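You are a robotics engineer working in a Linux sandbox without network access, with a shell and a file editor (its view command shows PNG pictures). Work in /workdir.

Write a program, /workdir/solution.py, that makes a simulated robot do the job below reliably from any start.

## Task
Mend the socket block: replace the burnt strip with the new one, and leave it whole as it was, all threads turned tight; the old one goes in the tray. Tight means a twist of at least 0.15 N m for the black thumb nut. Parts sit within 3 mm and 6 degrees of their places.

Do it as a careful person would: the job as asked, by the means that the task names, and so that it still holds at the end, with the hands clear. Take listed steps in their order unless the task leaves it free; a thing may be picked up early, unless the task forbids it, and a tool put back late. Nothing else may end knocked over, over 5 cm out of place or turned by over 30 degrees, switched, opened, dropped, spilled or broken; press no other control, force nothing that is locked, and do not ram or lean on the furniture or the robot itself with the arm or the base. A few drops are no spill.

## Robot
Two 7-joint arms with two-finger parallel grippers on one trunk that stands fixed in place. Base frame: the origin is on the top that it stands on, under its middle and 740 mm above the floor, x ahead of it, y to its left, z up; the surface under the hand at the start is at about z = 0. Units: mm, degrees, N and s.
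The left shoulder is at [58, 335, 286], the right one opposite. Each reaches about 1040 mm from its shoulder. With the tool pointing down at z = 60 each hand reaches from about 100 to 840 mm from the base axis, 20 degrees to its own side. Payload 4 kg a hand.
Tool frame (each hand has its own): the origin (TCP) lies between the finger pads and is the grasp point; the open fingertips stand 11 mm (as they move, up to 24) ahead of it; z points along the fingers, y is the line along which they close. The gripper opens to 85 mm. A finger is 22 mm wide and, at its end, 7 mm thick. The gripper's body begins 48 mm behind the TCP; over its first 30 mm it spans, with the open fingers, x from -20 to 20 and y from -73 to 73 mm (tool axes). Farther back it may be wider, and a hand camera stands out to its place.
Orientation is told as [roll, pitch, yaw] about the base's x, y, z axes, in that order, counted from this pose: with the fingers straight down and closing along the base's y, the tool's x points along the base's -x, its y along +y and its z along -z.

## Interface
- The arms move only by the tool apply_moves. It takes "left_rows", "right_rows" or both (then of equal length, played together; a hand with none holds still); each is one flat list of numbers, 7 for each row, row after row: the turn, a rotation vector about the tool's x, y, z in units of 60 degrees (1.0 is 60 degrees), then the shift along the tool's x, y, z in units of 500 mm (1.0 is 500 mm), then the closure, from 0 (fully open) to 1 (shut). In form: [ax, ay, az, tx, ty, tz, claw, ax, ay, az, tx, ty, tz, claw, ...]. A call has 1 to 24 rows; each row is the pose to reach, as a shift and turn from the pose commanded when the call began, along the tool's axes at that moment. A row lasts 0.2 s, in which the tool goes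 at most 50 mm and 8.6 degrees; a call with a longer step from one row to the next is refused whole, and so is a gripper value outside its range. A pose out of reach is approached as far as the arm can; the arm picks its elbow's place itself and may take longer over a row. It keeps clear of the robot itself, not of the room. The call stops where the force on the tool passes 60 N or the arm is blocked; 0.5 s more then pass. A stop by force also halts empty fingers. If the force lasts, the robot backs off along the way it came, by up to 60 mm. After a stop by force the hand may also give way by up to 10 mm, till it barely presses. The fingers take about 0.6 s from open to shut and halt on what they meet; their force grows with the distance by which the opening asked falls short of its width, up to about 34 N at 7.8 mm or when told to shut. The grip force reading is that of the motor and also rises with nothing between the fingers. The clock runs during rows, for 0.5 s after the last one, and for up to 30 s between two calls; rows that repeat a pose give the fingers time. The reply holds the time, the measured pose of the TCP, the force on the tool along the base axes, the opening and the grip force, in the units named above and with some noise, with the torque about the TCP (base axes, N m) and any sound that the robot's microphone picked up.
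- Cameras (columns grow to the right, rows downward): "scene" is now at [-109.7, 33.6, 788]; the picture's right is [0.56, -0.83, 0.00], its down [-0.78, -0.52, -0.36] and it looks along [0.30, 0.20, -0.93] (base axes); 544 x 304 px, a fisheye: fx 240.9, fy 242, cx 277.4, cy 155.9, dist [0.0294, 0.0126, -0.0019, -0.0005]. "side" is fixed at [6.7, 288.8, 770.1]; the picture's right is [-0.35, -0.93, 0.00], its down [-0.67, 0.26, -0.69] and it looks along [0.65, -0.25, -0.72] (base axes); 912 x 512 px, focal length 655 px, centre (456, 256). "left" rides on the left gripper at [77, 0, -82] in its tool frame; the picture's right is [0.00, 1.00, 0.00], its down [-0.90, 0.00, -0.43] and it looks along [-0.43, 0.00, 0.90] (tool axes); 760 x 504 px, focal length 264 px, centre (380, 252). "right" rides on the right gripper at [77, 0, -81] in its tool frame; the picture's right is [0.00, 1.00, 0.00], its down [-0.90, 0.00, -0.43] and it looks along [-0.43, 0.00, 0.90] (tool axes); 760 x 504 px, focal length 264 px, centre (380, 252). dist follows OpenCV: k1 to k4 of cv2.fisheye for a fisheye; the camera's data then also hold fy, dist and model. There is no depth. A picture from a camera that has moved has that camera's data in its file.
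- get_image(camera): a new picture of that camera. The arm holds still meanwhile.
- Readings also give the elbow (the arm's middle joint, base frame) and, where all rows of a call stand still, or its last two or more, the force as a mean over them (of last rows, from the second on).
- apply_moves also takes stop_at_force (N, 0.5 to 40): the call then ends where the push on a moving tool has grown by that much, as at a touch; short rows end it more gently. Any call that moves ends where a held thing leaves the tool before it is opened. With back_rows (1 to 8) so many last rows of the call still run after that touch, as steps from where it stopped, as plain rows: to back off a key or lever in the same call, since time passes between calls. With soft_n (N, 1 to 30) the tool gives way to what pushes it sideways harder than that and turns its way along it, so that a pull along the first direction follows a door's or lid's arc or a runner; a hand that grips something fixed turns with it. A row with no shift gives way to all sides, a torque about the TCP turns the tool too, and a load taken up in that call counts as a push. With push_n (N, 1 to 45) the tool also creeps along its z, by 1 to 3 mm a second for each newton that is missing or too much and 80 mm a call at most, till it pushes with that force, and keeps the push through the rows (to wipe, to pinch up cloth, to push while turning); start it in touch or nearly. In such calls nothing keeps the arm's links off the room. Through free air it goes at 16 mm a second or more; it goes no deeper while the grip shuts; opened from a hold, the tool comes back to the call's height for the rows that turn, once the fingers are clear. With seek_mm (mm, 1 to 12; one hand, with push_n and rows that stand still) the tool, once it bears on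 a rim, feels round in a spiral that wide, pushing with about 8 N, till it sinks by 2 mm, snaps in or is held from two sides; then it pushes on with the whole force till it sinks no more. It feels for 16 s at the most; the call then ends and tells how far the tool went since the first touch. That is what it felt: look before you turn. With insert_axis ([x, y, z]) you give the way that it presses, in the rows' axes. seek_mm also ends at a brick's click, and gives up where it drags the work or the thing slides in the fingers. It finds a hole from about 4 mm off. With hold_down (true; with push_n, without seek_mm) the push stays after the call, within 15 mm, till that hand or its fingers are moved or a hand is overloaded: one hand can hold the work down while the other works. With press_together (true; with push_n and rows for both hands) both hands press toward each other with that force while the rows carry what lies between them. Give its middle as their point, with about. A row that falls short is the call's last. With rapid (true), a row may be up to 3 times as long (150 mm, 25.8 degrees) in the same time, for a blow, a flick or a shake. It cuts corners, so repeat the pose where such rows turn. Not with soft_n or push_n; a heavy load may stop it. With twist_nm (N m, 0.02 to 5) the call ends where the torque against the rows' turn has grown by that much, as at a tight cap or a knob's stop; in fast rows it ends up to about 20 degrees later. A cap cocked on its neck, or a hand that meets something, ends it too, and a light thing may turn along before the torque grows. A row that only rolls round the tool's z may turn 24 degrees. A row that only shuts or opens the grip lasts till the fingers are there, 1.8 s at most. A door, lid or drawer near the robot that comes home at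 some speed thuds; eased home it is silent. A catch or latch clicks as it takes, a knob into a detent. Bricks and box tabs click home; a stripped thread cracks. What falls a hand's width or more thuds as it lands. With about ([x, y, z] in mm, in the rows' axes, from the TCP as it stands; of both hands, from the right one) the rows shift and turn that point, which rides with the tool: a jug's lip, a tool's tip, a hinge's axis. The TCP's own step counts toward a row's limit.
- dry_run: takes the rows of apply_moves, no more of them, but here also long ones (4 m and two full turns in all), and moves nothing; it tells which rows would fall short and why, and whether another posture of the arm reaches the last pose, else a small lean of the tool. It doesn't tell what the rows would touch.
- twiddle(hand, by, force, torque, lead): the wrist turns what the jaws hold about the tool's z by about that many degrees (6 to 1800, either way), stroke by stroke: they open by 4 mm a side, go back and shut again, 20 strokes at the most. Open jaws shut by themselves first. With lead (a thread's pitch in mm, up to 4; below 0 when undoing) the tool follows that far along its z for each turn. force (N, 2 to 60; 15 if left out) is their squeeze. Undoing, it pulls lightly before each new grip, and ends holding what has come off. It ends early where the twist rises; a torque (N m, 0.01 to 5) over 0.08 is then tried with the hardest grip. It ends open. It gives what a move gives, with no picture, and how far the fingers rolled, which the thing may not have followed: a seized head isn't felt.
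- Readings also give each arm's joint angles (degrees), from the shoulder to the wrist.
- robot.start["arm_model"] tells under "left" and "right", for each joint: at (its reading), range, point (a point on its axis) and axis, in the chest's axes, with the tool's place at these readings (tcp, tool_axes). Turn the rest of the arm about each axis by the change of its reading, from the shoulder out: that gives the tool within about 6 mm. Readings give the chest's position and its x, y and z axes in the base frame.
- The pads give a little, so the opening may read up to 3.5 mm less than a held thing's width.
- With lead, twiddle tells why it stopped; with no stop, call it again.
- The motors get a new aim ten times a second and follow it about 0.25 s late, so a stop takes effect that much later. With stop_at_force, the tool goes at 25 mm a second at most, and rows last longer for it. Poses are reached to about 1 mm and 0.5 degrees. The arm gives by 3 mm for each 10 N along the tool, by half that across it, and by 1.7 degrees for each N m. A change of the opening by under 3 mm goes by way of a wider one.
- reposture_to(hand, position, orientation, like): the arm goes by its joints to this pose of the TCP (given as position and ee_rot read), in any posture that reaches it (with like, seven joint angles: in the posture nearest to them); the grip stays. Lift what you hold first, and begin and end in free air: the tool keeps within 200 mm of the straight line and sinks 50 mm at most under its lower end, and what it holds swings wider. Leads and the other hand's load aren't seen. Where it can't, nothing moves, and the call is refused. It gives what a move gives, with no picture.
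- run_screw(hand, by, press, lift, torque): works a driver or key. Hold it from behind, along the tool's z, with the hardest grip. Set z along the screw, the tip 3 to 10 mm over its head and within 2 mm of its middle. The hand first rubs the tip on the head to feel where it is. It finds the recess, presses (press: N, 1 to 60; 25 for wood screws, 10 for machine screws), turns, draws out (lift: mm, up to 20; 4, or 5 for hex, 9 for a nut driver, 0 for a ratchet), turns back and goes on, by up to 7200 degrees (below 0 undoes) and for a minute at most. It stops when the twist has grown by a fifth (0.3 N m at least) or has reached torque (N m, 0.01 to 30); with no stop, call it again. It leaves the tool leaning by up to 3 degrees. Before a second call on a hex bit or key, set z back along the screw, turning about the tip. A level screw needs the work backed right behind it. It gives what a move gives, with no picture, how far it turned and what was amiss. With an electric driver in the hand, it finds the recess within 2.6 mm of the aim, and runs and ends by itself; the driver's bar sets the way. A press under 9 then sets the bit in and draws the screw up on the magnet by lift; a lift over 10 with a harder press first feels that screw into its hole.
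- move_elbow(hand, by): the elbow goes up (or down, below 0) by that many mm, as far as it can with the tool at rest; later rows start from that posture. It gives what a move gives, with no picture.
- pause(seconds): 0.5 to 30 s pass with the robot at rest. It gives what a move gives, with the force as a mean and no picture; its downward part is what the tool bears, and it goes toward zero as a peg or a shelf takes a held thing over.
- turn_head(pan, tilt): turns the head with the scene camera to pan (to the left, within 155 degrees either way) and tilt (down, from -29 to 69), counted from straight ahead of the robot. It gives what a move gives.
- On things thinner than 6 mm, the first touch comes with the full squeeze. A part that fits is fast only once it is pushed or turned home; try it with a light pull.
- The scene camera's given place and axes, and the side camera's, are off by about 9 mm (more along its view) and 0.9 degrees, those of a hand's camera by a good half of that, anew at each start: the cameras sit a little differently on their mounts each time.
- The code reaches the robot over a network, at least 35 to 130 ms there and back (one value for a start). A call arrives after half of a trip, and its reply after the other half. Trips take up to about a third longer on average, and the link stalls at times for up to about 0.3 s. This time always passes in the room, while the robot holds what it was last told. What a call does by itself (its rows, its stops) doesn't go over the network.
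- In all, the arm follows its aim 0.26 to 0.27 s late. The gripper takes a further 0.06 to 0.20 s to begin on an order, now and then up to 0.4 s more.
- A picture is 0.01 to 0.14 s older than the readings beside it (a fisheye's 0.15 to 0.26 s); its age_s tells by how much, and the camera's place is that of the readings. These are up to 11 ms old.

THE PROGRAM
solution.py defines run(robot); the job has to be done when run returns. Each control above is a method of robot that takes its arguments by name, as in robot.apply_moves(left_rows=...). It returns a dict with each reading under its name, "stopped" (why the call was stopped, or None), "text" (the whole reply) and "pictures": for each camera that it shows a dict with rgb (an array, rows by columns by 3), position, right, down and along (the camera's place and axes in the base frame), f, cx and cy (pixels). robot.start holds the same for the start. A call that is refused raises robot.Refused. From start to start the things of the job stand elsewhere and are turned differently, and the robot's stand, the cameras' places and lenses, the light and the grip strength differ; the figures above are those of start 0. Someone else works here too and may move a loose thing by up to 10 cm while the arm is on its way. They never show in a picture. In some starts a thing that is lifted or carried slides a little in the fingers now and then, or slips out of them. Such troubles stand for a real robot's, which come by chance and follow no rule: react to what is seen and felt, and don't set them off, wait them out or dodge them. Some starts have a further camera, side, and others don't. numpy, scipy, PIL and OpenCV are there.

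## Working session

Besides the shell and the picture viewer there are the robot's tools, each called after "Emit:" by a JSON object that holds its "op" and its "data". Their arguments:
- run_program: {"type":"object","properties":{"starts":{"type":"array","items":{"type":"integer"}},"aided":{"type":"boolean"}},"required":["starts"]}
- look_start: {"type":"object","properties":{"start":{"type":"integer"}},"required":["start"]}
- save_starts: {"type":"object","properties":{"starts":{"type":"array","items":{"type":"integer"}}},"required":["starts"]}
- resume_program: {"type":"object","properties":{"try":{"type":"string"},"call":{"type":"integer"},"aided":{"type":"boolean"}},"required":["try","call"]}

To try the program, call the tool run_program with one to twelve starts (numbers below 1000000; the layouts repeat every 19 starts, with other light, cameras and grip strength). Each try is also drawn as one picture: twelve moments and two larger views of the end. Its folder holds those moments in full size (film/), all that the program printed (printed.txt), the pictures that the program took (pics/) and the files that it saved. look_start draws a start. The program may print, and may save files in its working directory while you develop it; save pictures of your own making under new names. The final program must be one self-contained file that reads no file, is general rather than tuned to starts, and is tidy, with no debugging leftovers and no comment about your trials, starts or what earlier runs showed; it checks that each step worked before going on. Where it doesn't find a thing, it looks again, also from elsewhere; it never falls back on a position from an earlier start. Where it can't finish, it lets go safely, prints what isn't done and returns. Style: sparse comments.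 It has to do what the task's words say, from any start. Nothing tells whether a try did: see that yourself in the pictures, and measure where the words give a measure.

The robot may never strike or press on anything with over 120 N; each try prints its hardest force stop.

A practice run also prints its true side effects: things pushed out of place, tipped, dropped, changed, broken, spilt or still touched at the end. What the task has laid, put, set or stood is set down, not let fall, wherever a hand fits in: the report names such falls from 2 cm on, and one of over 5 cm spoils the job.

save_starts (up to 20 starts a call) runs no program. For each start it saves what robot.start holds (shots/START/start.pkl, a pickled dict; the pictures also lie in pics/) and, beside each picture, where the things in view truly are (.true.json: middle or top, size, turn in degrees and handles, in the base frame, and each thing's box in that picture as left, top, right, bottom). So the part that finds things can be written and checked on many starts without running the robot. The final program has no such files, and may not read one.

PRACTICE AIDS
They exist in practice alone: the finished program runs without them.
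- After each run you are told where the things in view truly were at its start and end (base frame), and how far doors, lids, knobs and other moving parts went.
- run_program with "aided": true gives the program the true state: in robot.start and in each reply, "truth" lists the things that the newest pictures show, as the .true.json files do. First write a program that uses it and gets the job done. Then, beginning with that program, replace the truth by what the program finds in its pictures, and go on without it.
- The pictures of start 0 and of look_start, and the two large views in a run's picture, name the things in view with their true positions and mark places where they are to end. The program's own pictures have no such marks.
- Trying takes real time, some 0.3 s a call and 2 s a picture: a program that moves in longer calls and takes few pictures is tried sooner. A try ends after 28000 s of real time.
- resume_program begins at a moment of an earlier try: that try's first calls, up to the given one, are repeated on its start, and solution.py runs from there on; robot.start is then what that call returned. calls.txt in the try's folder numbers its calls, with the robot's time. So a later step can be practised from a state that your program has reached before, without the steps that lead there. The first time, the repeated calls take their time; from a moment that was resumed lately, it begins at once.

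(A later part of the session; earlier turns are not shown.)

```bash
cd /workdir && cat src/b_parts.py src/c_sight.py
```

```text
# ---------------------------------------------------------------- the things

class Look:
    """What shows of a thing in one colour: convex pieces, each added to (1) or cut from (0) those before."""

    def __init__(self, colour, *pieces):
        self.colour, self.pieces = colour, pieces
        self.corners = np.vstack([corners for corners, _ in pieces])

    def repeated(self, shifts):
        return Look(self.colour, *[(corners + shift, solid) for shift in shifts for corners, solid in self.pieces])


class Kind:
    """A sort of thing: its size, its sharp marks, its rougher outline, and how the fingers take it."""

    def __init__(self, name, size, marks, outline=(), held=0, opening=0, clear=0, grips=(0,), period=180):
        self.name, self.size, self.period = name, size, period
        self.marks, self.looks = marks, [*marks, *outline]
        self.held, self.opening, self.clear, self.grips = held, opening, clear, grips
        length, width, height = size
        self.long = length > 100
        self.step = 2. if self.long else 1.5
        along, across = (np.linspace(4 - d / 2, d / 2 - 4, int(d // 14) + 2) for d in (length, width))
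        self.balls = np.array([(x, y, z, 4) for x in along for y in across for z in (4, height - 4)])


# Places in the block's frame, whose origin is on the table.
OUTLETS, STUDS, CHANNEL = (70, 0, -70), (131, -131), 14
BOARD_TOP, BASE_TOP, OUTLET_FOOT, COVER_TOP, OUTLET_TOP, STUD_TOP = 10, 18, 34, 42, 52, 54
BOARD = np.array([(-410, -200), (410, 80)])
TRAY_FLOOR = 4
PITCH, THREAD = 1., 6.
TIGHT = .25

PINS = Look('pin', *[(piece + ACROSS * side * v, 1) for side in (-1, 1)
                     for piece, v in ((rounded(4.4, 4.4, 2.2, 18, 18), 9.4), (box(7.8, 1.8, 18, 18), 6.2))])
FACE = Look('white', (rounded(42, 38, 4, 18, 18), 1))
SHELL = Look('orange', (rounded(300, 58, 3, 24), 1), *[(box(42.5, 38.5, 24, 24) + AHEAD * u, 0) for u in OUTLETS])
INSERTS = [box(39, 8, 10.5, 10.5) + AHEAD * u for u in OUTLETS]
RIBS = [box(length, 12, 15, 10) + AHEAD * u for u, length in ((-95, 10), (-35, 30), (35, 30), (95, 10))]
SEATS = [(u, 0, OUTLET_FOOT) for u in OUTLETS]

NUT = Kind('thumb nut', (26, 26, 15),
           [Look('slate', (rounded(24.6, 24.6, 12.3, 15, 15, 5), 1), (rounded(6.4, 6.4, 3.2, 15, 15, 4), 0))],
           [Look('black', (rounded(24.6, 24.6, 12.3, 15, 0, 5), 1))], held=25, opening=40, clear=2, period=15)
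COVER = Kind('cover', (300, 58, 24), [SHELL], held=58, opening=78, clear=9)
OUTLET = Kind('outlet', (50, 46, 18), [PINS], [FACE], held=38, opening=56, clear=8.5)
NEW = Kind('new strip', (200, 12, 15), [Look('red', (box(200, 12, 10), 1), *product(INSERTS, [0]), *product(RIBS, [1])),
                                        Look('brass', *product(INSERTS, [1]), *product(RIBS, [0]))],
           held=12, opening=30, clear=7.5, grips=(-35, 35))
BURNT = Kind('burnt strip', (200, 12, 15), [Look('scorched', *product(INSERTS, [1]), *product(RIBS, [0]))],
             held=12, opening=22, clear=7.5, grips=(-35, 35))
TRAY = Kind('tray', (240, 85, 22), [Look('grey', (np.vstack([rounded(240, 85, 9, 22, 22), box(228, 74, 0)]), 1))])
BASE = Kind('base of the block', (300, 58, BASE_TOP), [Look('grey', (box(300, 58, BASE_TOP, BOARD_TOP), 1))])
BLOCK = Kind('socket block', (300, 58, OUTLET_TOP), [PINS.repeated(SEATS)], [FACE.repeated(SEATS)])
LEAFLET = Look('paper', (np.array([(x, y, z) for x in (-210., 210.) for y, z in ((96, 0), (-96, 0), (-39, 265))]), 1))


class Part:
    """A thing with its place in the block's frame, its pose as last known and a spot to put it down on."""

    def __init__(self, kind, *home):
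        self.kind, self.home = kind, flat(home)
        self.pose = self.spot = None
        self.steady = False

    def solid(self, pose=None):
        return Solid((pose or self.pose).at(box(*self.kind.size)))


def board_inset(block, points):
    """How far inside the repair board's edge the points lie."""
    local = block.local(points)[..., :2]
    return np.minimum(local - BOARD[0], BOARD[1] - local).min(-1)


# ---------------------------------------------------------------- seeing

# Which of a thing's own three shifts and three turns a fit may change.
LYING, LEVELLED, TILTED, HELD = [0, 1, 5], [0, 1, 2, 5], [0, 1, 2, 4, 5], [0, 2, 4]


def ramp(value, low, high):
    return np.clip((value - low) / (high - low), 0, 1)


def finger_hulls(width):
    tip, half = tip_ahead(width), width / 2
    pad = [(x, half + y, tip - z) for x in (-11, 11) for y, z in ((0, 0), (7.5, 0), (0, 38), (14, 38))]
    links = [(x, half + y, tip - z) for x in (-18, 18) for y, z in ((0, 38), (20, 40), (28, 52))]
    links += [(x, y, z) for x in (-20, 20) for y, z in ((0, -85), (46 + width / 4, -58), (45, -100))]
    return [np.array(hull) * (1, side, 1) for hull in (pad, links) for side in (-1, 1)] + [box(44, 70, -55, -100)]


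class Shot:
    """A picture and its camera. Colours are counted from that of the wood in it."""

    def __init__(self, picture):
        self.given = Pose(picture['position'], np.array([picture[axis] for axis in ('right', 'down', 'along')]).T)
        self.camera = self.given
        self.focal = np.array([picture['f'], picture.get('fy', picture['f'])])
        self.centre = np.array([picture['cx'], picture['cy']]) - .5
        self.fisheye = picture['dist'] if picture.get('model') == 'fisheye' else None
        rgb = np.float32(picture['rgb']) + 4
        sample = np.log(rgb[::4, ::4].reshape(-1, 3))
        sample = sample[sample[:, 1] > np.log(40)]
        tint, wood = sample - sample[:, 1:2], np.array([.14, 0, -.3])
        for within in (.16, .1, .08):
            near = norm(tint - wood) < within
            wood = np.median(tint[near], axis=0)
        self.rgb = rgb / np.float32(np.exp(wood + np.median(sample[near, 1])))
        self.seen, self.maps = np.ones(rgb.shape[:2], bool), {}

    def colour(self, name):
        if name not in self.maps:
            r, g, b = np.moveaxis(self.rgb, 2, 0)

            def pin():
                around = cv2.morphologyEx(self.rgb, cv2.MORPH_CLOSE, np.ones((21, 21)))
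                return (ramp(1 - g / around[..., 1], .1, .6) * ramp(around[..., 1], .75, .9)
                        * ramp(around[..., 2] / around[..., 0], 1.15, 1.3) * ramp(b / r, 1.05, 1.2))
            self.maps[name] = {
                'red': lambda: ramp(r / g, 1.2, 2.2) * ramp(b / g, .7, .95),
                'brass': lambda: ramp(b / g, .85, .55) * ramp(r / g, 1.8, 1.3),
                'orange': lambda: ramp(r - g, .08, .22) * ramp(b / g, 1.25, 1.1),
                'grey': lambda: ramp(b / r, 1.08, 1.35),
                'paper': lambda: ramp(b / r, 1.08, 1.3) * ramp(g, .9, 1.15),
                'white': lambda: ramp(b / r, 1.08, 1.3) * ramp(g, 1.1, 1.4),
                'slate': lambda: ramp(b / r, 1.1, 1.45) * ramp(g, .12, .26) * ramp(g, .9, .7),
                'black': lambda: ramp(2.5 * r - 1.5 * b, .6, .25) * ramp(g, .9, .65),
                'scorched': lambda: ramp(b / r, 1.25, .95) * ramp(r, .65, .5),
                'wood': lambda: ramp(np.hypot(np.log(r / g), np.log(b / g)), .24, .16) * ramp(g, .45, .6),
                'pin': pin}[name]()
        return self.maps[name]

    def pixels(self, points):
        local = self.camera.local(points)
        if self.fisheye is None:
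            return local[..., :2] / np.maximum(local[..., 2:], 1e-3) * self.focal + self.centre
        out = norm(local[..., :2])[..., None] + 1e-9
        angle = np.arctan2(out, local[..., 2:])
        return local[..., :2] / out * angle * np.polyval([*self.fisheye[::-1], 1], angle ** 2) * self.focal + self.centre

    def around(self, corners, margin, stride=1):
        """The pixels, as columns and rows, of the box around these points."""
        pixels, size = self.pixels(corners), self.seen.shape[::-1]
        low, high = (np.clip(end, 0, size).astype(int) for end in (pixels.min(0) - margin, pixels.max(0) + margin))
        return np.mgrid[low[0]:high[0]:stride, low[1]:high[1]:stride].reshape(2, -1).T

    def depth(self, pieces, pose, pixels):
        """How many pixels deep inside the outline of the pieces each pixel lies."""
        rays, depth = (pixels - self.centre) / self.focal, np.full(len(pixels), -99.)
        for corners, solid in pieces:
            planes = ConvexHull(np.vstack([self.camera.local(pose.at(corners)), np.zeros(3)])).equations
            sides = planes[np.abs(planes[:, 3]) < 1e-6]
            sides = sides / norm(sides[:, :2])[:, None] * self.focal[0]
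            outside = (sides[:, :2] @ rays.T + sides[:, 2:3]).max(0)
            depth = np.maximum(depth, -outside) if solid else np.minimum(depth, outside)
        return depth

    def hide(self, corners, pose, margin=2):
        pixels = self.around(pose.at(corners), margin)
        column, row = pixels[self.depth([(corners, 1)], pose, pixels) > -margin].T
        self.seen[row, column] = False

    def sample(self, colour, points):
        """The colour's strength at these points of the room, and whether they are in view."""
        pixels = np.float32(self.pixels(points).clip(-9, 9999))
        return [cv2.remap(np.float32(image), pixels, None, cv2.INTER_LINEAR)
                for image in (self.colour(colour) * self.seen, self.seen)]


def fit(looks, shots, pose, ways, blurs=(3., 1.5, .7)):
    """Moves the pose till the looks cover their colours in the shots."""
    def moved(x):
        change = np.zeros(6)
        change[ways] = x
        return pose @ Pose(change[:3], spin(change[3:]))
    x = np.zeros(len(ways))
    for blur in blurs:
        bands = []
        for look, shot in product(looks, shots):
            pixels = shot.around(moved(x).at(look.corners), 4 * blur, 1 + int(blur / 1.4))
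            pixels = pixels[np.abs(shot.depth(look.pieces, moved(x), pixels)) < 2.5 * blur + 1]
            pixels = pixels[shot.seen[pixels[:, 1], pixels[:, 0]]]
            image = cv2.GaussianBlur(shot.colour(look.colour), (0, 0), blur)
            bands.append((look, shot, pixels, image[pixels[:, 1], pixels[:, 0]]))

        def misfit(x):
            return np.concatenate([expit(shot.depth(look.pieces, moved(x), pixels) / (.6 * blur + .15)) - seen
                                   for look, shot, pixels, seen in bands] + [.05 * x])
        x = least_squares(misfit, x, bounds=(-50, 50), loss='soft_l1', f_scale=.25, x_scale='jac', ftol=1e-4,
                          max_nfev=10).x
    return moved(x)


def agreement(look, shots, pose):
    """How well, from 0 to 1, the look and its border match the colour, and what share of it is in view."""
    samples, shown = [], 0
    for shot in shots:
        pixels = shot.around(pose.at(look.corners), 5)
        depth = shot.depth(look.pieces, pose, pixels)
        near = shot.seen[pixels[:, 1], pixels[:, 0]] & (depth > -4)
        samples.append((depth[near], shot.colour(look.colour)[pixels[near, 1], pixels[near, 0]]))
        spread = np.linspace(look.corners.min(0), look.corners.max(0), 20)[None]
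        shown = max(shown, shot.sample(look.colour, pose.at(spread))[1].mean())
    depth, image = np.hstack(samples)
    both = np.array([expit(depth / .4), image])
    inside, border = (2 * a @ b / max(a @ a + b @ b, 1) for a, b in (both, 1 - both[:, depth < 4]))
    return min(inside, border + .15), shown


def plan(look, heading, step, border):
    """The look as it shows from straight above, less a border that has to be free of its colour."""
    size = int((norm(look.corners[:, :2]).max() + border) / step) + 2
    image = np.zeros((2 * size + 1, 2 * size + 1), np.uint8)
    for corners, solid in look.pieces:
        points = np.int32((flat(np.zeros(3), heading).at(corners)[:, :2] / step + size) * 16)
        cv2.fillConvexPoly(image, cv2.convexHull(points), solid, shift=4)
    zone = cv2.dilate(image, cv2.getStructuringElement(cv2.MORPH_ELLIPSE, (2 * round(border / step) + 1,) * 2))
    return np.float32(image / image.sum() - (zone - image) / min(image.sum(), (zone - image).sum()))


def overhead(colour, shots, points):
    """The colour's strength at a grid of points, as a mean over the shots that show them."""
    strength, seen = np.sum([shot.sample(colour, points) for shot in shots], axis=0)
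    return strength / np.maximum(seen, 1)


def square(radius, step):
    line = np.arange(-radius, radius + step, step)
    return np.dstack([*np.meshgrid(line, line), np.zeros((len(line), len(line)))])


def sightings(looks, shots, middle, radius, step, count=4, period=180):
    """The likeliest level poses for the looks within the radius, the best first."""
    reach, border = max(norm(look.corners[:, :2]).max() for look in looks), 3 * step
    offsets = square(radius + reach + border, step)
    maps = [overhead(look.colour, shots, middle + offsets + UP * look.corners[:, 2].max()) for look in looks]
    best, turn = np.full(maps[0].shape, -9.), np.zeros(maps[0].shape)
    for heading in np.arange(0, period, np.degrees(2.5 * step / reach)):
        score = np.mean([cv2.filter2D(image, -1, plan(look, heading, step, border), borderType=cv2.BORDER_CONSTANT)
                         for look, image in zip(looks, maps)], axis=0)
        best, turn = np.maximum(best, score), np.where(score > best, heading, turn)
    best[norm(offsets) > radius] = -9
    for _ in range(count):
        at = np.unravel_index(best.argmax(), best.shape)
        if best[at] > .1:
            yield flat(middle + offsets[at], turn[at])
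        best[norm(offsets - offsets[at]) < 12 * step] = -9


def confirm(kind, shots, guess, ways=LYING):
    """The thing's pose next to the guess, and how surely it is there."""
    pose = fit(kind.marks, shots, guess, ways)
    match, shown = agreement(kind.marks[0], shots, pose)
    return pose, match * ramp(shown, .3, .6)


def find(kind, shots, near, radius, others=(), ways=LYING):
    """The pose of such a thing within the radius, on the same level and none of the others; or None."""
    pose, sure = confirm(kind, shots, near, ways)
    if sure > .78 and norm((pose.p - near.p)[:2]) < 6:
        return pose
    found = []
    for guess in sightings(kind.looks, shots, near.p, radius, kind.step):
        if all(norm((guess.p - other.p)[:2]) > 15 for other in others):
            guess = flat(guess.p, near.heading + wrap(guess.heading - near.heading, kind.period))
            pose, sure = confirm(kind, shots, guess, ways)
            if sure > .7:
                found.append((sure - norm(pose.p - near.p) / 3000, pose))
    return max(found, key=lambda entry: entry[0])[1] if found else None


def rough_blocks(shots):
    """Where the block may be, going by its orange cover and white outlets; each points away from the robot."""
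    looks = [SHELL.repeated([UP * BASE_TOP]), Look('paper', *FACE.repeated(SEATS).pieces)]
    for pose in sightings(looks, shots, AHEAD * 300, 900, 4., 2):
        yield flat(pose.p, bearing(pose.p) + wrap(pose.heading - bearing(pose.p), 180))


def find_leaflet(shots, block):
    """The standing leaflet's pose, going by the edge of its front on the table; or None."""
    edge = [Look(colour, (box(420, 36, 0) + ACROSS * v, 1)) for colour, v in (('paper', -18), ('wood', 18))]
    found = []
    for foot in sightings(edge, shots, block.p, 600, 6., period=360):
        pose = fit([LEAFLET], shots, foot @ Pose(-ACROSS * 96), LYING, (8., 4., 2.))
        if overhead('wood', shots, pose.at([[(-230, 70, 0), (230, 70, 0)]])).max() > .4:
            found.append((agreement(LEAFLET, shots, pose)[0], pose))
    sure, pose = max(found, key=lambda entry: entry[0], default=(0, None))
    return pose if sure > .7 else None


def bare_wood(shots, block):
    """A test of whether the shots show nothing but wood at given points."""
    radius, step = 500, 2.
    points = block.at(square(radius, step) + UP * BOARD_TOP / 2)
    wood = np.max([shot.sample('wood', points)[0] for shot in shots], axis=0)
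    wood = cv2.medianBlur(np.uint8(wood > .5), 5)

    def bare(points):
        column, row = ((block.local(points)[:, :2] + radius) / step).astype(int).clip(0, len(wood) - 1).T
        return wood[row, column] > 0
    return bare


class Eyes:
    def __init__(self, rig):
        self.rig, self.leaflet = rig, None
        self.first = {name: Shot(picture) for name, picture in rig.robot.start['pictures'].items()}
        self.hands = {arm: self.first[arm.side].given.inverse() @ arm.pose for arm in rig.arms}
        self.mounts = {arm: Pose(np.zeros(3)) for arm in rig.arms}
        for arm in rig.arms:
            self.prepare(self.first[arm.side], arm)

    def picture(self, camera):
        return Shot(self.rig.robot.get_image(camera=camera)['pictures'][camera])

    def shoot(self, arm):
        shot = self.picture(arm.side)
        arm.pose = shot.given @ self.hands[arm]
        return self.prepare(shot, arm)

    def prepare(self, shot, arm):
        shot.camera = shot.given @ self.mounts[arm]
        for corners in finger_hulls(arm.width):
            shot.hide(corners, shot.given @ self.hands[arm])
        if self.leaflet is not None:
            shot.hide(LEAFLET.corners, self.leaflet, 6)
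        return shot

    def calibrate(self, arm, shots, block):
        """Works out how the camera sits on its hand, and where the block is, from the outlets' pin holes."""
        pins, marks = np.array([(0, -8, 18), (0, 8, 18)]), []
        for shot, seat in product(shots, SEATS):
            outlet = find(OUTLET, [shot], block @ flat(seat), 25, ways=LEVELLED)
            if outlet is not None:
                marks.append((shot, pins + seat, shot.pixels(outlet.at(pins))))
        if len(marks) < 10:
            raise Setback('the outlets do not show well enough')

        def misfit(x):
            for shot in shots:
                shot.camera = shot.given @ Pose(x[:3], spin(x[3:6]))
            pose = block @ flat(x[6:9], x[9])
            return np.concatenate([(shot.pixels(pose.at(points)) - pixels).ravel() for shot, points, pixels in marks])
        x = least_squares(misfit, np.zeros(10), loss='soft_l1', f_scale=.3).x
        if np.median(np.abs(misfit(x))) > .5:
            raise Setback('the views of the block do not agree')
        self.mounts[arm] = Pose(x[:3], spin(x[3:6]))
        return block @ flat(x[6:9], x[9])
```

```bash
cd /workdir && sed -n 1,450p src/d_job.py
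```

```text
# ---------------------------------------------------------------- moving about

class Mover:
    def __init__(self, robot):
        self.rig = Rig(robot)
        self.worker, self.helper = self.rig.arms
        self.solids = {'table': Solid(box(6000, 6000, 0, -100), 0)}
        self.parts, self.load, self.block, self.wall = [], None, None, None

    def obstacles(self, without=()):
        return ([solid for name, solid in self.solids.items() if name not in without]
                + [part.solid() for part in self.parts if part.pose and part not in (*without, self.load)])

    def gap(self, arm, q, solids, load=None):
        balls = arm.balls(q, arm.opening if load is None else arm.width)
        if load is not None:
            balls = np.vstack([balls, placed(arm.forward(q)[0], load)])
        other = self.rig.other(arm)
        gaps = [solid.gap(balls) for solid in solids] + [apart(balls, other.balls(other.q, other.width)) - 8]
        return -1e3 if arm is self.helper and self.wall.gap(balls) < 0 else min(gaps)

    def passes(self, arm, postures, solids, load=None, margin=6., ends=()):
        """Whether the arm keeps the margin all along, or as much of it as it has at the given ends."""
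        if not postures:
            return False
        margin = min([margin] + [self.gap(arm, postures[end], solids) - 1.5 for end in ends])
        return all(self.gap(arm, q, solids, load) >= margin for q in postures)

    def posture(self, arm, pose, solids=None, margin=0.):
        solids = self.obstacles() if solids is None else solids
        for swivel in (0, -20, 20, -40, 40):
            q = arm.solve(pose, swivel)
            if q is not None and self.gap(arm, q, solids) >= margin:
                return q
        return None

    def travel(self, arm, pose, goal=None):
        """Takes the empty hand to a pose in free air: in straight lines if it can, else by its joints."""
        solids = self.obstacles()
        goal = self.posture(arm, pose, solids) if goal is None else goal
        if goal is None:
            raise Setback(f'the {arm.side} arm has no room for a pose')

        def raised(start):
            return start.moved(UP * max(0, 120 - start.p[2]))
        for stops in ([pose], [raised(arm.aim), raised(pose), pose]):
            way = [step for a, b in zip([arm.aim] + stops, stops) for step in between(a, b, 15, 6)]
            postures = arm.trace(arm.q, [arm.aim] + way)
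            if postures and np.abs(postures[-1] - goal).max() < 40 and self.passes(arm, postures, solids, ends=(0, -1)):
                for stop in stops:
                    if norm(stop.p - arm.aim.p) > 1 or stop is pose:
                        arm.go(stop)
                return
        leave, swings = self.detour(arm, pose, goal, solids)
        arm.go(leave)
        for q in swings:
            arm.swing(q)
        arm.go(pose, 25)

    def detour(self, arm, pose, goal, solids):
        """A pose to draw back to, and postures to swing through from there to a clear approach of the goal."""
        def clear(a, b):
            return self.passes(arm, list(np.linspace(a, b, 2 + int(np.abs(b - a).max() / 2))), solids, margin=20)
        firsts, lasts = (list(self.exits(arm, *end, solids)) for end in ((arm.aim, arm.q), (pose, goal)))
        for (_, last), (leave, first) in product(lasts, firsts):
            if clear(first, last):
                return leave, [last]
        folded = self.resting(arm, goal)
        for via in (folded, *np.random.default_rng(0).normal((2 * folded + arm.q + goal) / 4, 18, (60, 7))):
            if arm.allowed(via):
                leave = next((leave for leave, first in firsts if clear(via, first)), None)
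                last = leave and next((last for _, last in lasts if clear(via, last)), None)
                if last is not None:
                    return leave, [via, last]
        raise Setback(f'the {arm.side} arm has no clear way')

    def exits(self, arm, pose, q, solids):
        """Poses that a clear, straight move up and inward leads to, with their postures."""
        outward, sideways = arm.wrist(pose) * (1, 1, 0), self.block.R[:, 1] * np.sign(self.block.local(pose.p)[1])
        for up, aside in ((0, 0), (60, 0), (130, 0), (60, 40), (130, 70)):
            back = outward / norm(outward) * np.clip(norm(outward) - 660, 0, up / 3)
            away = pose.moved(UP * up - back - sideways * aside)
            postures = arm.trace(q, [pose] + between(pose, away, 15))
            if self.passes(arm, postures, solids, ends=(0,)):
                yield away, postures[-1]

    def resting(self, arm, q):
        """A folded posture, high up and turned a little inward of the block's line."""
        inward = -np.sign(self.block.local(arm.shoulder)[1] - self.block.local(self.rig.other(arm).shoulder)[1])
        turn = (self.block.heading + 12 * inward) * arm.axes[0, 2]
        return np.array([turn, 4, 0, 70, 0, 106, np.clip(q[6], -140, 140)])

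    def rest(self, arm):
        q = self.resting(arm, arm.q)
        if np.abs(arm.q - q).max() > 3:
            self.travel(arm, arm.forward(q)[0], q)

    def back_off(self, arm, by=45.):
        for way in (UP * by, UP * by * .7 - arm.aim.R[:, 2] * by, -arm.aim.R[:, 2] * by):
            if arm.trace(arm.q, between(arm.aim, arm.aim.moved(way), 10)):
                break
        arm.shift(way, 20)


# ---------------------------------------------------------------- keeping track of the things

class Finder(Mover):
    def __init__(self, robot):
        super().__init__(robot)
        self.eyes = Eyes(self.rig)
        self.nuts = [Part(NUT, u, 0, COVER_TOP) for u in STUDS]
        self.outlets = [Part(OUTLET, *seat) for seat in SEATS]
        self.cover = Part(COVER, 0, 0, BASE_TOP)
        self.burnt, self.new = (Part(kind, 0, CHANNEL, BASE_TOP) for kind in (BURNT, NEW))
        self.tray = Part(TRAY, 0, 0, 0)
        self.parts = [*self.nuts, *self.outlets, self.cover, self.burnt, self.new, self.tray]
        self.candidates = (guess for shots in self.glimpses() for guess in rough_blocks(shots))
        self.survey, self.bare = [], None

    def glimpses(self):
        yield list(self.eyes.first.values())
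        for pan in (0, 45, -45):
            self.rig.call('turn_head', pan=pan, tilt=55)
            yield [self.eyes.picture('scene'), *map(self.eyes.shoot, self.rig.arms)]

    def share_work(self):
        self.worker, self.helper = sorted(self.rig.arms, key=lambda arm: norm(arm.shoulder - self.block.p))
        # The room beyond the helper's shoulder is unknown, so that arm stays on this side of it.
        outer = self.block.local(self.helper.shoulder)[1]
        self.wall = Solid(self.block.at(box(6000, 200, 2000) + ACROSS * (outer + np.sign(outer) * 175)), 0)
        self.wall.margin = min(0, self.wall.gap(self.helper.balls(self.helper.q, 85)) - 5)
        self.helper.shift(UP * max(0, 400 - self.helper.pose.p[2]))
        self.rest(self.helper)

    def find_block(self):
        self.block = next(self.candidates, None)
        if self.block is None:
            raise Stuck('the socket block does not show')
        self.solids['unseen'] = Solid(self.block.at(box(900, 900, 80)))
        self.share_work()

        def glance(place, heading, lean):
            self.travel(self.worker, self.block @ Pose(place, tool(heading, lean)))
            return self.eyes.shoot(self.worker)
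        wide = [glance((-150, 40, 260), 0, 20), glance((20, 30, 230), -10, 35)]
        block = find(BLOCK, wide[1:], self.block, 100, ways=LEVELLED)
        if block is None:
            raise Setback('the socket block is not where it seemed to be')
        self.block = flat(block.p * (1, 1, 0), block.heading)
        close = [glance(*view) for view in (((-10, 0, 120), 0, 20), ((0, 20, 110), -80, 0),
                                            ((-20, 0, 110), 0, 0), ((0, -20, 110), 80, 0))]
        self.survey = wide + close
        self.move_block(self.eyes.calibrate(self.worker, self.survey[1:], self.block))
        wide[0].camera = wide[0].given @ self.eyes.mounts[self.worker]
        for part in (*self.nuts, *self.outlets, self.cover, self.burnt):
            part.pose, part.steady = self.block @ part.home, True

    def look_round(self):
        self.eyes.leaflet = leaflet = find_leaflet(self.survey, self.block)
        if leaflet:
            self.solids['leaflet'] = Solid(leaflet.at(LEAFLET.corners), 8)
            for shot in self.survey:
                shot.hide(LEAFLET.corners, leaflet, 6)
        else:
            self.solids['leaflet'] = Solid(self.block.at(box(600, 200, 265) + ACROSS * (BOARD[0, 1] - 140)))
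        self.solids.pop('unseen', None)
        self.bare = bare_wood(self.survey, self.block)
        self.search(self.tray, self.block.at((BOARD[0, 0] / 2, BOARD[:, 1].mean(), 0)))
        self.search(self.new, self.block.at((BOARD[1, 0] / 2, BOARD[:, 1].mean(), 0)), self.survey[1::-1])

    def move_block(self, block):
        """Takes note of the block's pose; what sits on it goes along."""
        for part in self.parts:
            if part.pose and self.on_block(part):
                part.pose = block @ self.block.inverse() @ part.pose
        self.block = block

        def solid(corners, u=0., v=0., margin=1.5):
            return Solid(block.at(corners + (u, v, 0)), margin)
        self.solids.update(board=solid(box(*(BOARD[1] - BOARD[0]), BOARD_TOP), *BOARD.mean(0), 0),
                           cleats=solid(box(320, 76, 16)), base=solid(box(300, 56, 37)),
                           cord=solid(box(150, 90, 28), -135, 35))
        self.solids.update({f'stud {u}': solid(box(18, 18, STUD_TOP), u) for u in STUDS})

    def on_block(self, part):
        u, v, z = self.block.local(part.pose.p)
        return abs(u) < 150 and abs(v) < 29 and z > BASE_TOP - 4

    def at_home(self, part):
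        off = (self.block @ part.home).inverse() @ part.pose
        return norm(off.p[:2]) < 3 and abs(off.p[2]) < 2.5 and abs(wrap(off.heading, part.kind.period)) < 8

    def check_block(self):
        kind = BLOCK if all(map(self.at_home, self.outlets)) else BASE
        for distance in (240, 320, 240):
            shot = self.view(self.block.at(UP * BASE_TOP), distance, self.block.heading, (17, 35, 0))
            block = find(kind, [shot], self.block, 150)
            if block is not None:
                shift = norm(block.p - self.block.p)
                self.move_block(block)
                if shift < 15 and distance < 300:
                    return
        raise Setback(f'the {kind.name} does not show well')

    def view(self, point, distance, heading=None, leans=(0, 17, 35, 50, 65), aside=0):
        """Takes a picture from where the worker's camera sees the point clear of the fingers."""
        arm = self.worker
        if arm.opening < 85:
            arm.grip(85.)
        azimuth = arm.azimuth(point)
        headings = [azimuth, azimuth - 30, azimuth + 30] if heading is None else [heading, azimuth]
        for back, heading, lean, side in product((distance, distance + 70), headings, leans, {aside, -aside}):
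            R = tool(heading, lean)
            ray = R @ spin(-ACROSS * (17 if distance < 200 else 24)) @ UP
            pose = Pose(point - ray * back - R @ (77, side, -82), R)
            q = self.posture(arm, pose, margin=15)
            if q is not None:
                self.travel(arm, pose, q)
                return self.eyes.shoot(arm)
        raise Blind('there is no place to look from')

    def look_at(self, kind, pose, aside=0):
        top, turn = pose.at(UP * kind.size[2]), wrap(pose.heading - self.block.heading, 180)
        if not kind.long:
            return self.view(top, 165, self.block.heading, aside=aside)
        return self.view(top, 240, self.block.heading + turn * (abs(turn) < 40), (17, 35, 50, 65, 0), aside)

    def others(self, part):
        return [other.pose for other in self.parts if other.kind is part.kind and other is not part]

    def study(self, part, guess):
        """Looks for the part next to the guess from two sides, which tell its height too. True if it is there."""
        kind = part.kind
        ways = TILTED if kind.long else LEVELLED
        shots = [self.look_at(kind, guess)]
        pose = find(kind, shots, guess, 60, self.others(part), ways)
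        if pose is None:
            return False
        if norm((pose.p - guess.p)[:2]) > 30:
            shots = [self.look_at(kind, pose)]
        shots.append(self.look_at(kind, pose, 60))
        pose, sure = confirm(kind, shots, pose, ways)
        if sure < .68 or not -6 < pose.p[2] < 70:
            return False
        for level in self.block.p[2] + np.array([0, BOARD_TOP]):
            if pose.tilt < 1.5 and abs(pose.p[2] - level) < 2.5:
                pose = confirm(kind, shots, flat((*pose.p[:2], level), pose.heading))[0]
        part.pose, part.steady = pose, True
        return True

    def search(self, part, near, shots=()):
        """Looks for the part in the given shots, then in new ones, ever farther from the point."""
        kind, near = part.kind, near * (1, 1, 0)
        places = sorted(self.block.at(list(product((-260, 0, 260), (-110, 140), [0]))), key=lambda p: norm(p - near))
        for source in (*shots, near, *places):
            with suppress(Blind):
                shot = source if isinstance(source, Shot) else self.view(source, 300)
                middle = shot.camera.p * (1, 1, 0) + UP * BOARD_TOP
                for guess in sightings(kind.looks, [shot], middle, 450, kind.step):
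                    pose, sure = confirm(kind, [shot], guess, LEVELLED)
                    if (sure > .55 and abs(pose.p[2] - 20) < 45
                            and all(norm((pose.p - other.p)[:2]) > 15 for other in self.others(part))
                            and self.study(part, pose)):
                        return
        raise Setback(f'the {kind.name} does not show anywhere')

    def confirmed(self, part, shot, within):
        """The part's pose in the shot if it is that near to where it should be; else None."""
        pose, sure = confirm(part.kind, [shot], part.pose)
        corners = box(*part.kind.size) if part.kind is not NUT else np.zeros((1, 3))
        return pose if sure > .65 and norm(pose.at(corners) - part.pose.at(corners)).max() < within else None

    def locate(self, part):
        pose = part.steady and self.confirmed(part, self.look_at(part.kind, part.pose), 5)
        if pose:
            part.pose = pose
        elif not self.study(part, part.pose):
            self.search(part, part.pose.p)


# ---------------------------------------------------------------- taking and putting

class Handler(Finder):
    def __init__(self, robot):
        super().__init__(robot)
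        self.carrier = self.held = self.holding = None

    def floor(self, points):
        """The height of the one bare, level surface under all these points, or None."""
        inset = board_inset(self.block, points)
        if not self.bare(points).all():
            return None
        return BOARD_TOP if inset.min() > 4 else 0. if inset.max() < -4 else None

    def spot(self, part):
        """Where the part is put aside: the nearest bare place that the hand reaches well."""
        if part.spot:
            return part.spot
        kind = part.kind
        lean = self.plan_strokes(part)[0] if kind is NUT else 0
        taken = self.obstacles(('table', 'board', part))
        taken += [other.solid(other.spot) for other in self.parts if other.spot and other is not part]
        length, width = kind.size[0] + 24, max(kind.size[1] + 24, kind.opening + 30)
        room = np.array([(x, y, 8, 4) for x in np.linspace(-length / 2, length / 2, int(length // 10) + 1)
                         for y in np.linspace(-width / 2, width / 2, int(width // 10) + 1)])
        side = np.sign(self.block.local(self.worker.shoulder)[1])

        def cost(place):
            return norm(place - part.home.p[:2]) + 150 * (place[1] * side < 80)
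        for u, v in sorted(product(range(-300, 301, 10), range(-300, 301, 10)), key=cost):
            spot = self.block @ flat((u, v, 0))
            z = self.floor(spot.at(room[:, :3]))
            if z is None:
                continue
            spot = spot.moved(UP * z)
            reach = norm(self.worker.wrist(pinch(spot.p, self.usual_heading(kind, spot.p), lean, 20, kind.held)))
            if 290 < reach < 715 and all(solid.gap(placed(spot, room)) > 0 for solid in taken):
                part.spot = spot
                return spot
        raise Setback(f'there is no room to put down the {kind.name}')

    def parked(self, part):
        return norm(part.pose.p - self.spot(part).p) < 12

    def usual_heading(self, kind, point):
        return self.worker.azimuth(point) if kind is NUT else self.block.heading

    def tool_for(self, kind, held, target, heading=None):
        """The tool pose that brings the held part to the target, by the symmetry nearest to the heading."""
        pose = target @ held.inverse()
        turn = wrap((self.usual_heading(kind, target.p) if heading is None else heading) - facing(pose))
        return pose.turned(turn - wrap(turn, kind.period), target.p)

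    def choose_grip(self, part, pose, target, leans=(0, 12), slack=0.):
        kind, arm = part.kind, self.worker
        seated = norm(pose.p - self.block.at(part.home.p)) < 8
        solids = [] if seated else self.obstacles((part,))
        usual = self.usual_heading(kind, pose.p)
        headings = [usual + off for off in (0, -30, 30, -60, 60, 90)] if kind is NUT else \
            sorted((pose.heading, pose.heading + 180), key=lambda h: abs(wrap(h - usual)))
        for lean, heading in product(leans, headings):
            for point in sorted(pose.at(np.outer(kind.grips, AHEAD)), key=lambda p: norm(p - arm.shoulder)):
                grip = pinch(point, heading, lean, kind.clear, kind.held)
                there = self.tool_for(kind, grip.inverse() @ pose, target)
                outward = arm.wrist(grip) / norm(arm.wrist(grip)) * slack
                if (abs(wrap(heading - arm.azimuth(point))) < 125
                        and all(solid.gap(placed(grip, hand_balls(kind.opening))) > 0 for solid in solids)
                        and all(arm.solve(end.moved(UP * up)) is not None
                                for end in (grip.moved(outward), there) for up in (0, 45))):
                    return grip, point
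        return None

    def reach_for(self, arm, part, grip, opening, away=UP * 45, goal=None):
        arm.opening = opening
        self.travel(arm, grip.moved(away), goal)
        arm.settle(grip.moved(away * .4), 1.)
        if not self.confirmed(part, self.eyes.shoot(arm), 5 if arm is self.worker else 15):
            part.steady = False
            raise Setback(f'the {part.kind.name} is no longer where it was')
        if arm.go(arm.corrected(grip), 5, stop_at_force=8):
            part.steady = False
            raise Setback('the fingers met something on their way down')
        if norm(arm.pose.p - grip.p) > 1:
            arm.go(arm.corrected(grip))

    def close_on(self, arm, part, point):
        arm.grip(0.)
        part.steady = False
        if abs(arm.width - part.kind.held) > 4:
            raise Setback(f'the fingers did not close on the {part.kind.name}')
        # The pads square the part up and centre it.
        across = arm.pose.R[:, 1]
        pose = part.pose.turned(wrap(facing(arm.pose) - part.pose.heading, part.kind.period), point)
        pose = pose.moved(across * (across @ (arm.pose.p - pose.p)))
        self.carrier, self.load, self.held = arm, part, arm.pose.inverse() @ pose

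    def take(self, part, target, leans=(0, 12)):
        choice = self.choose_grip(part, part.pose, target, leans)
        if choice is None:
            raise Setback(f'the hand can not get at the {part.kind.name}')
        self.reach_for(self.worker, part, choice[0], part.kind.opening)
        self.close_on(self.worker, part, choice[1])

    def lowest_way(self, arm, q, start, end, load, solids):
        """The corners of the lowest level way that clears everything, with the part in hand."""
        bottoms = [placed(pose, load)[:, 2].min() - 4 for pose in (start, end)]
        aside = self.block.R[:, 1] * (self.block.R[:, 1] @ (end.p - start.p))
        a, b = start.moved(-UP * bottoms[0]), end.moved(-UP * bottoms[1])
        routes = []
        for corners in ([a, b], [a, a.moved(aside), b], [a, b.moved(-aside), b]):
            level = [a] + [pose for leg in zip(corners, corners[1:]) for pose in between(*leg, 12, 4)]
            swept = np.vstack([placed(pose, load) for pose in level])
            for height in np.arange(max(bottoms) + 8, 100, 4):
                if all(solid.gap(swept + (0, 0, height, 0)) >= 4 for solid in solids):
                    routes += [(height + more, corners, level) for more in (0, 12, 30)]
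                    break
        for height, corners, level in sorted(routes, key=lambda route: route[0]):
            level = [pose.moved(UP * height) for pose in level]
            rise = between(start, level[0], 15)
            postures = all(map(arm.reaches, level)) and arm.trace(q, rise + level + between(level[-1], end, 15))
            if (postures and np.abs(np.diff(postures, axis=0)).max() < 9
                    and self.passes(arm, postures[len(rise):len(rise) + len(level)], solids, load, 3)):
                return [corner.moved(UP * height) for corner in corners]
        return None

    def carry(self, arm, end):
        """Lifts the held part and carries it low, to above where the tool pose puts it; gives that pose anew."""
        target = end @ self.held
        way = self.lowest_way(arm, arm.q, arm.pose, end, placed(self.held, self.load.kind.balls), self.obstacles())
        if way is None:
            raise Setback(f'there is no way to carry the {self.load.kind.name}')
        arm.go(arm.corrected(way[0]), 8, rest=2)
        if arm.force[2] < -3:
            raise Setback(f'the {self.load.kind.name} does not come free')
        for corner in way[1:]:
            self.still_held(arm)
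            arm.go(corner, 25)
        self.still_held(arm)
        self.check_hold(arm)
        return target @ self.held.inverse()

    def still_held(self, arm):
        if abs(arm.width - self.load.kind.held) > 4:
            raise Setback(f'the {self.load.kind.name} slipped out of the fingers')

    def check_hold(self, arm):
        """Looks whether the part has slid in the fingers."""
        shot = self.eyes.shoot(arm)

    def let_go(self, arm):
        part, self.load = self.load, None
        part.pose = arm.pose @ self.held
        arm.grip(min(part.kind.opening, 22) if part.kind is NEW and self.on_block(part) else part.kind.opening)
        self.back_off(arm)

    def touch_down(self, arm, end, beyond, force):
        """Lowers the tool till it touches, slowly at the last; gives its height above the end pose."""
        if arm.pose.p[2] < end.p[2] + 14 or not arm.go(arm.corrected(end.moved(UP * 10)), 5, stop_at_force=force):
            arm.go(arm.corrected(end.moved(-UP * beyond)), 2, stop_at_force=force)
        self.still_held(arm)
        return arm.pose.p[2] - end.p[2]

    def set_down(self, arm, end):
        part, end = self.load, self.carry(arm, end)
        height = self.touch_down(arm, end, 10, 3)
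        if abs(height) > 8:
            self.solids[f'doubt {len(self.solids)}'], part.spot = part.solid(end @ self.held), None
            raise Setback(f'the {part.kind.name} did not come down on a bare place')
        self.let_go(arm)
```

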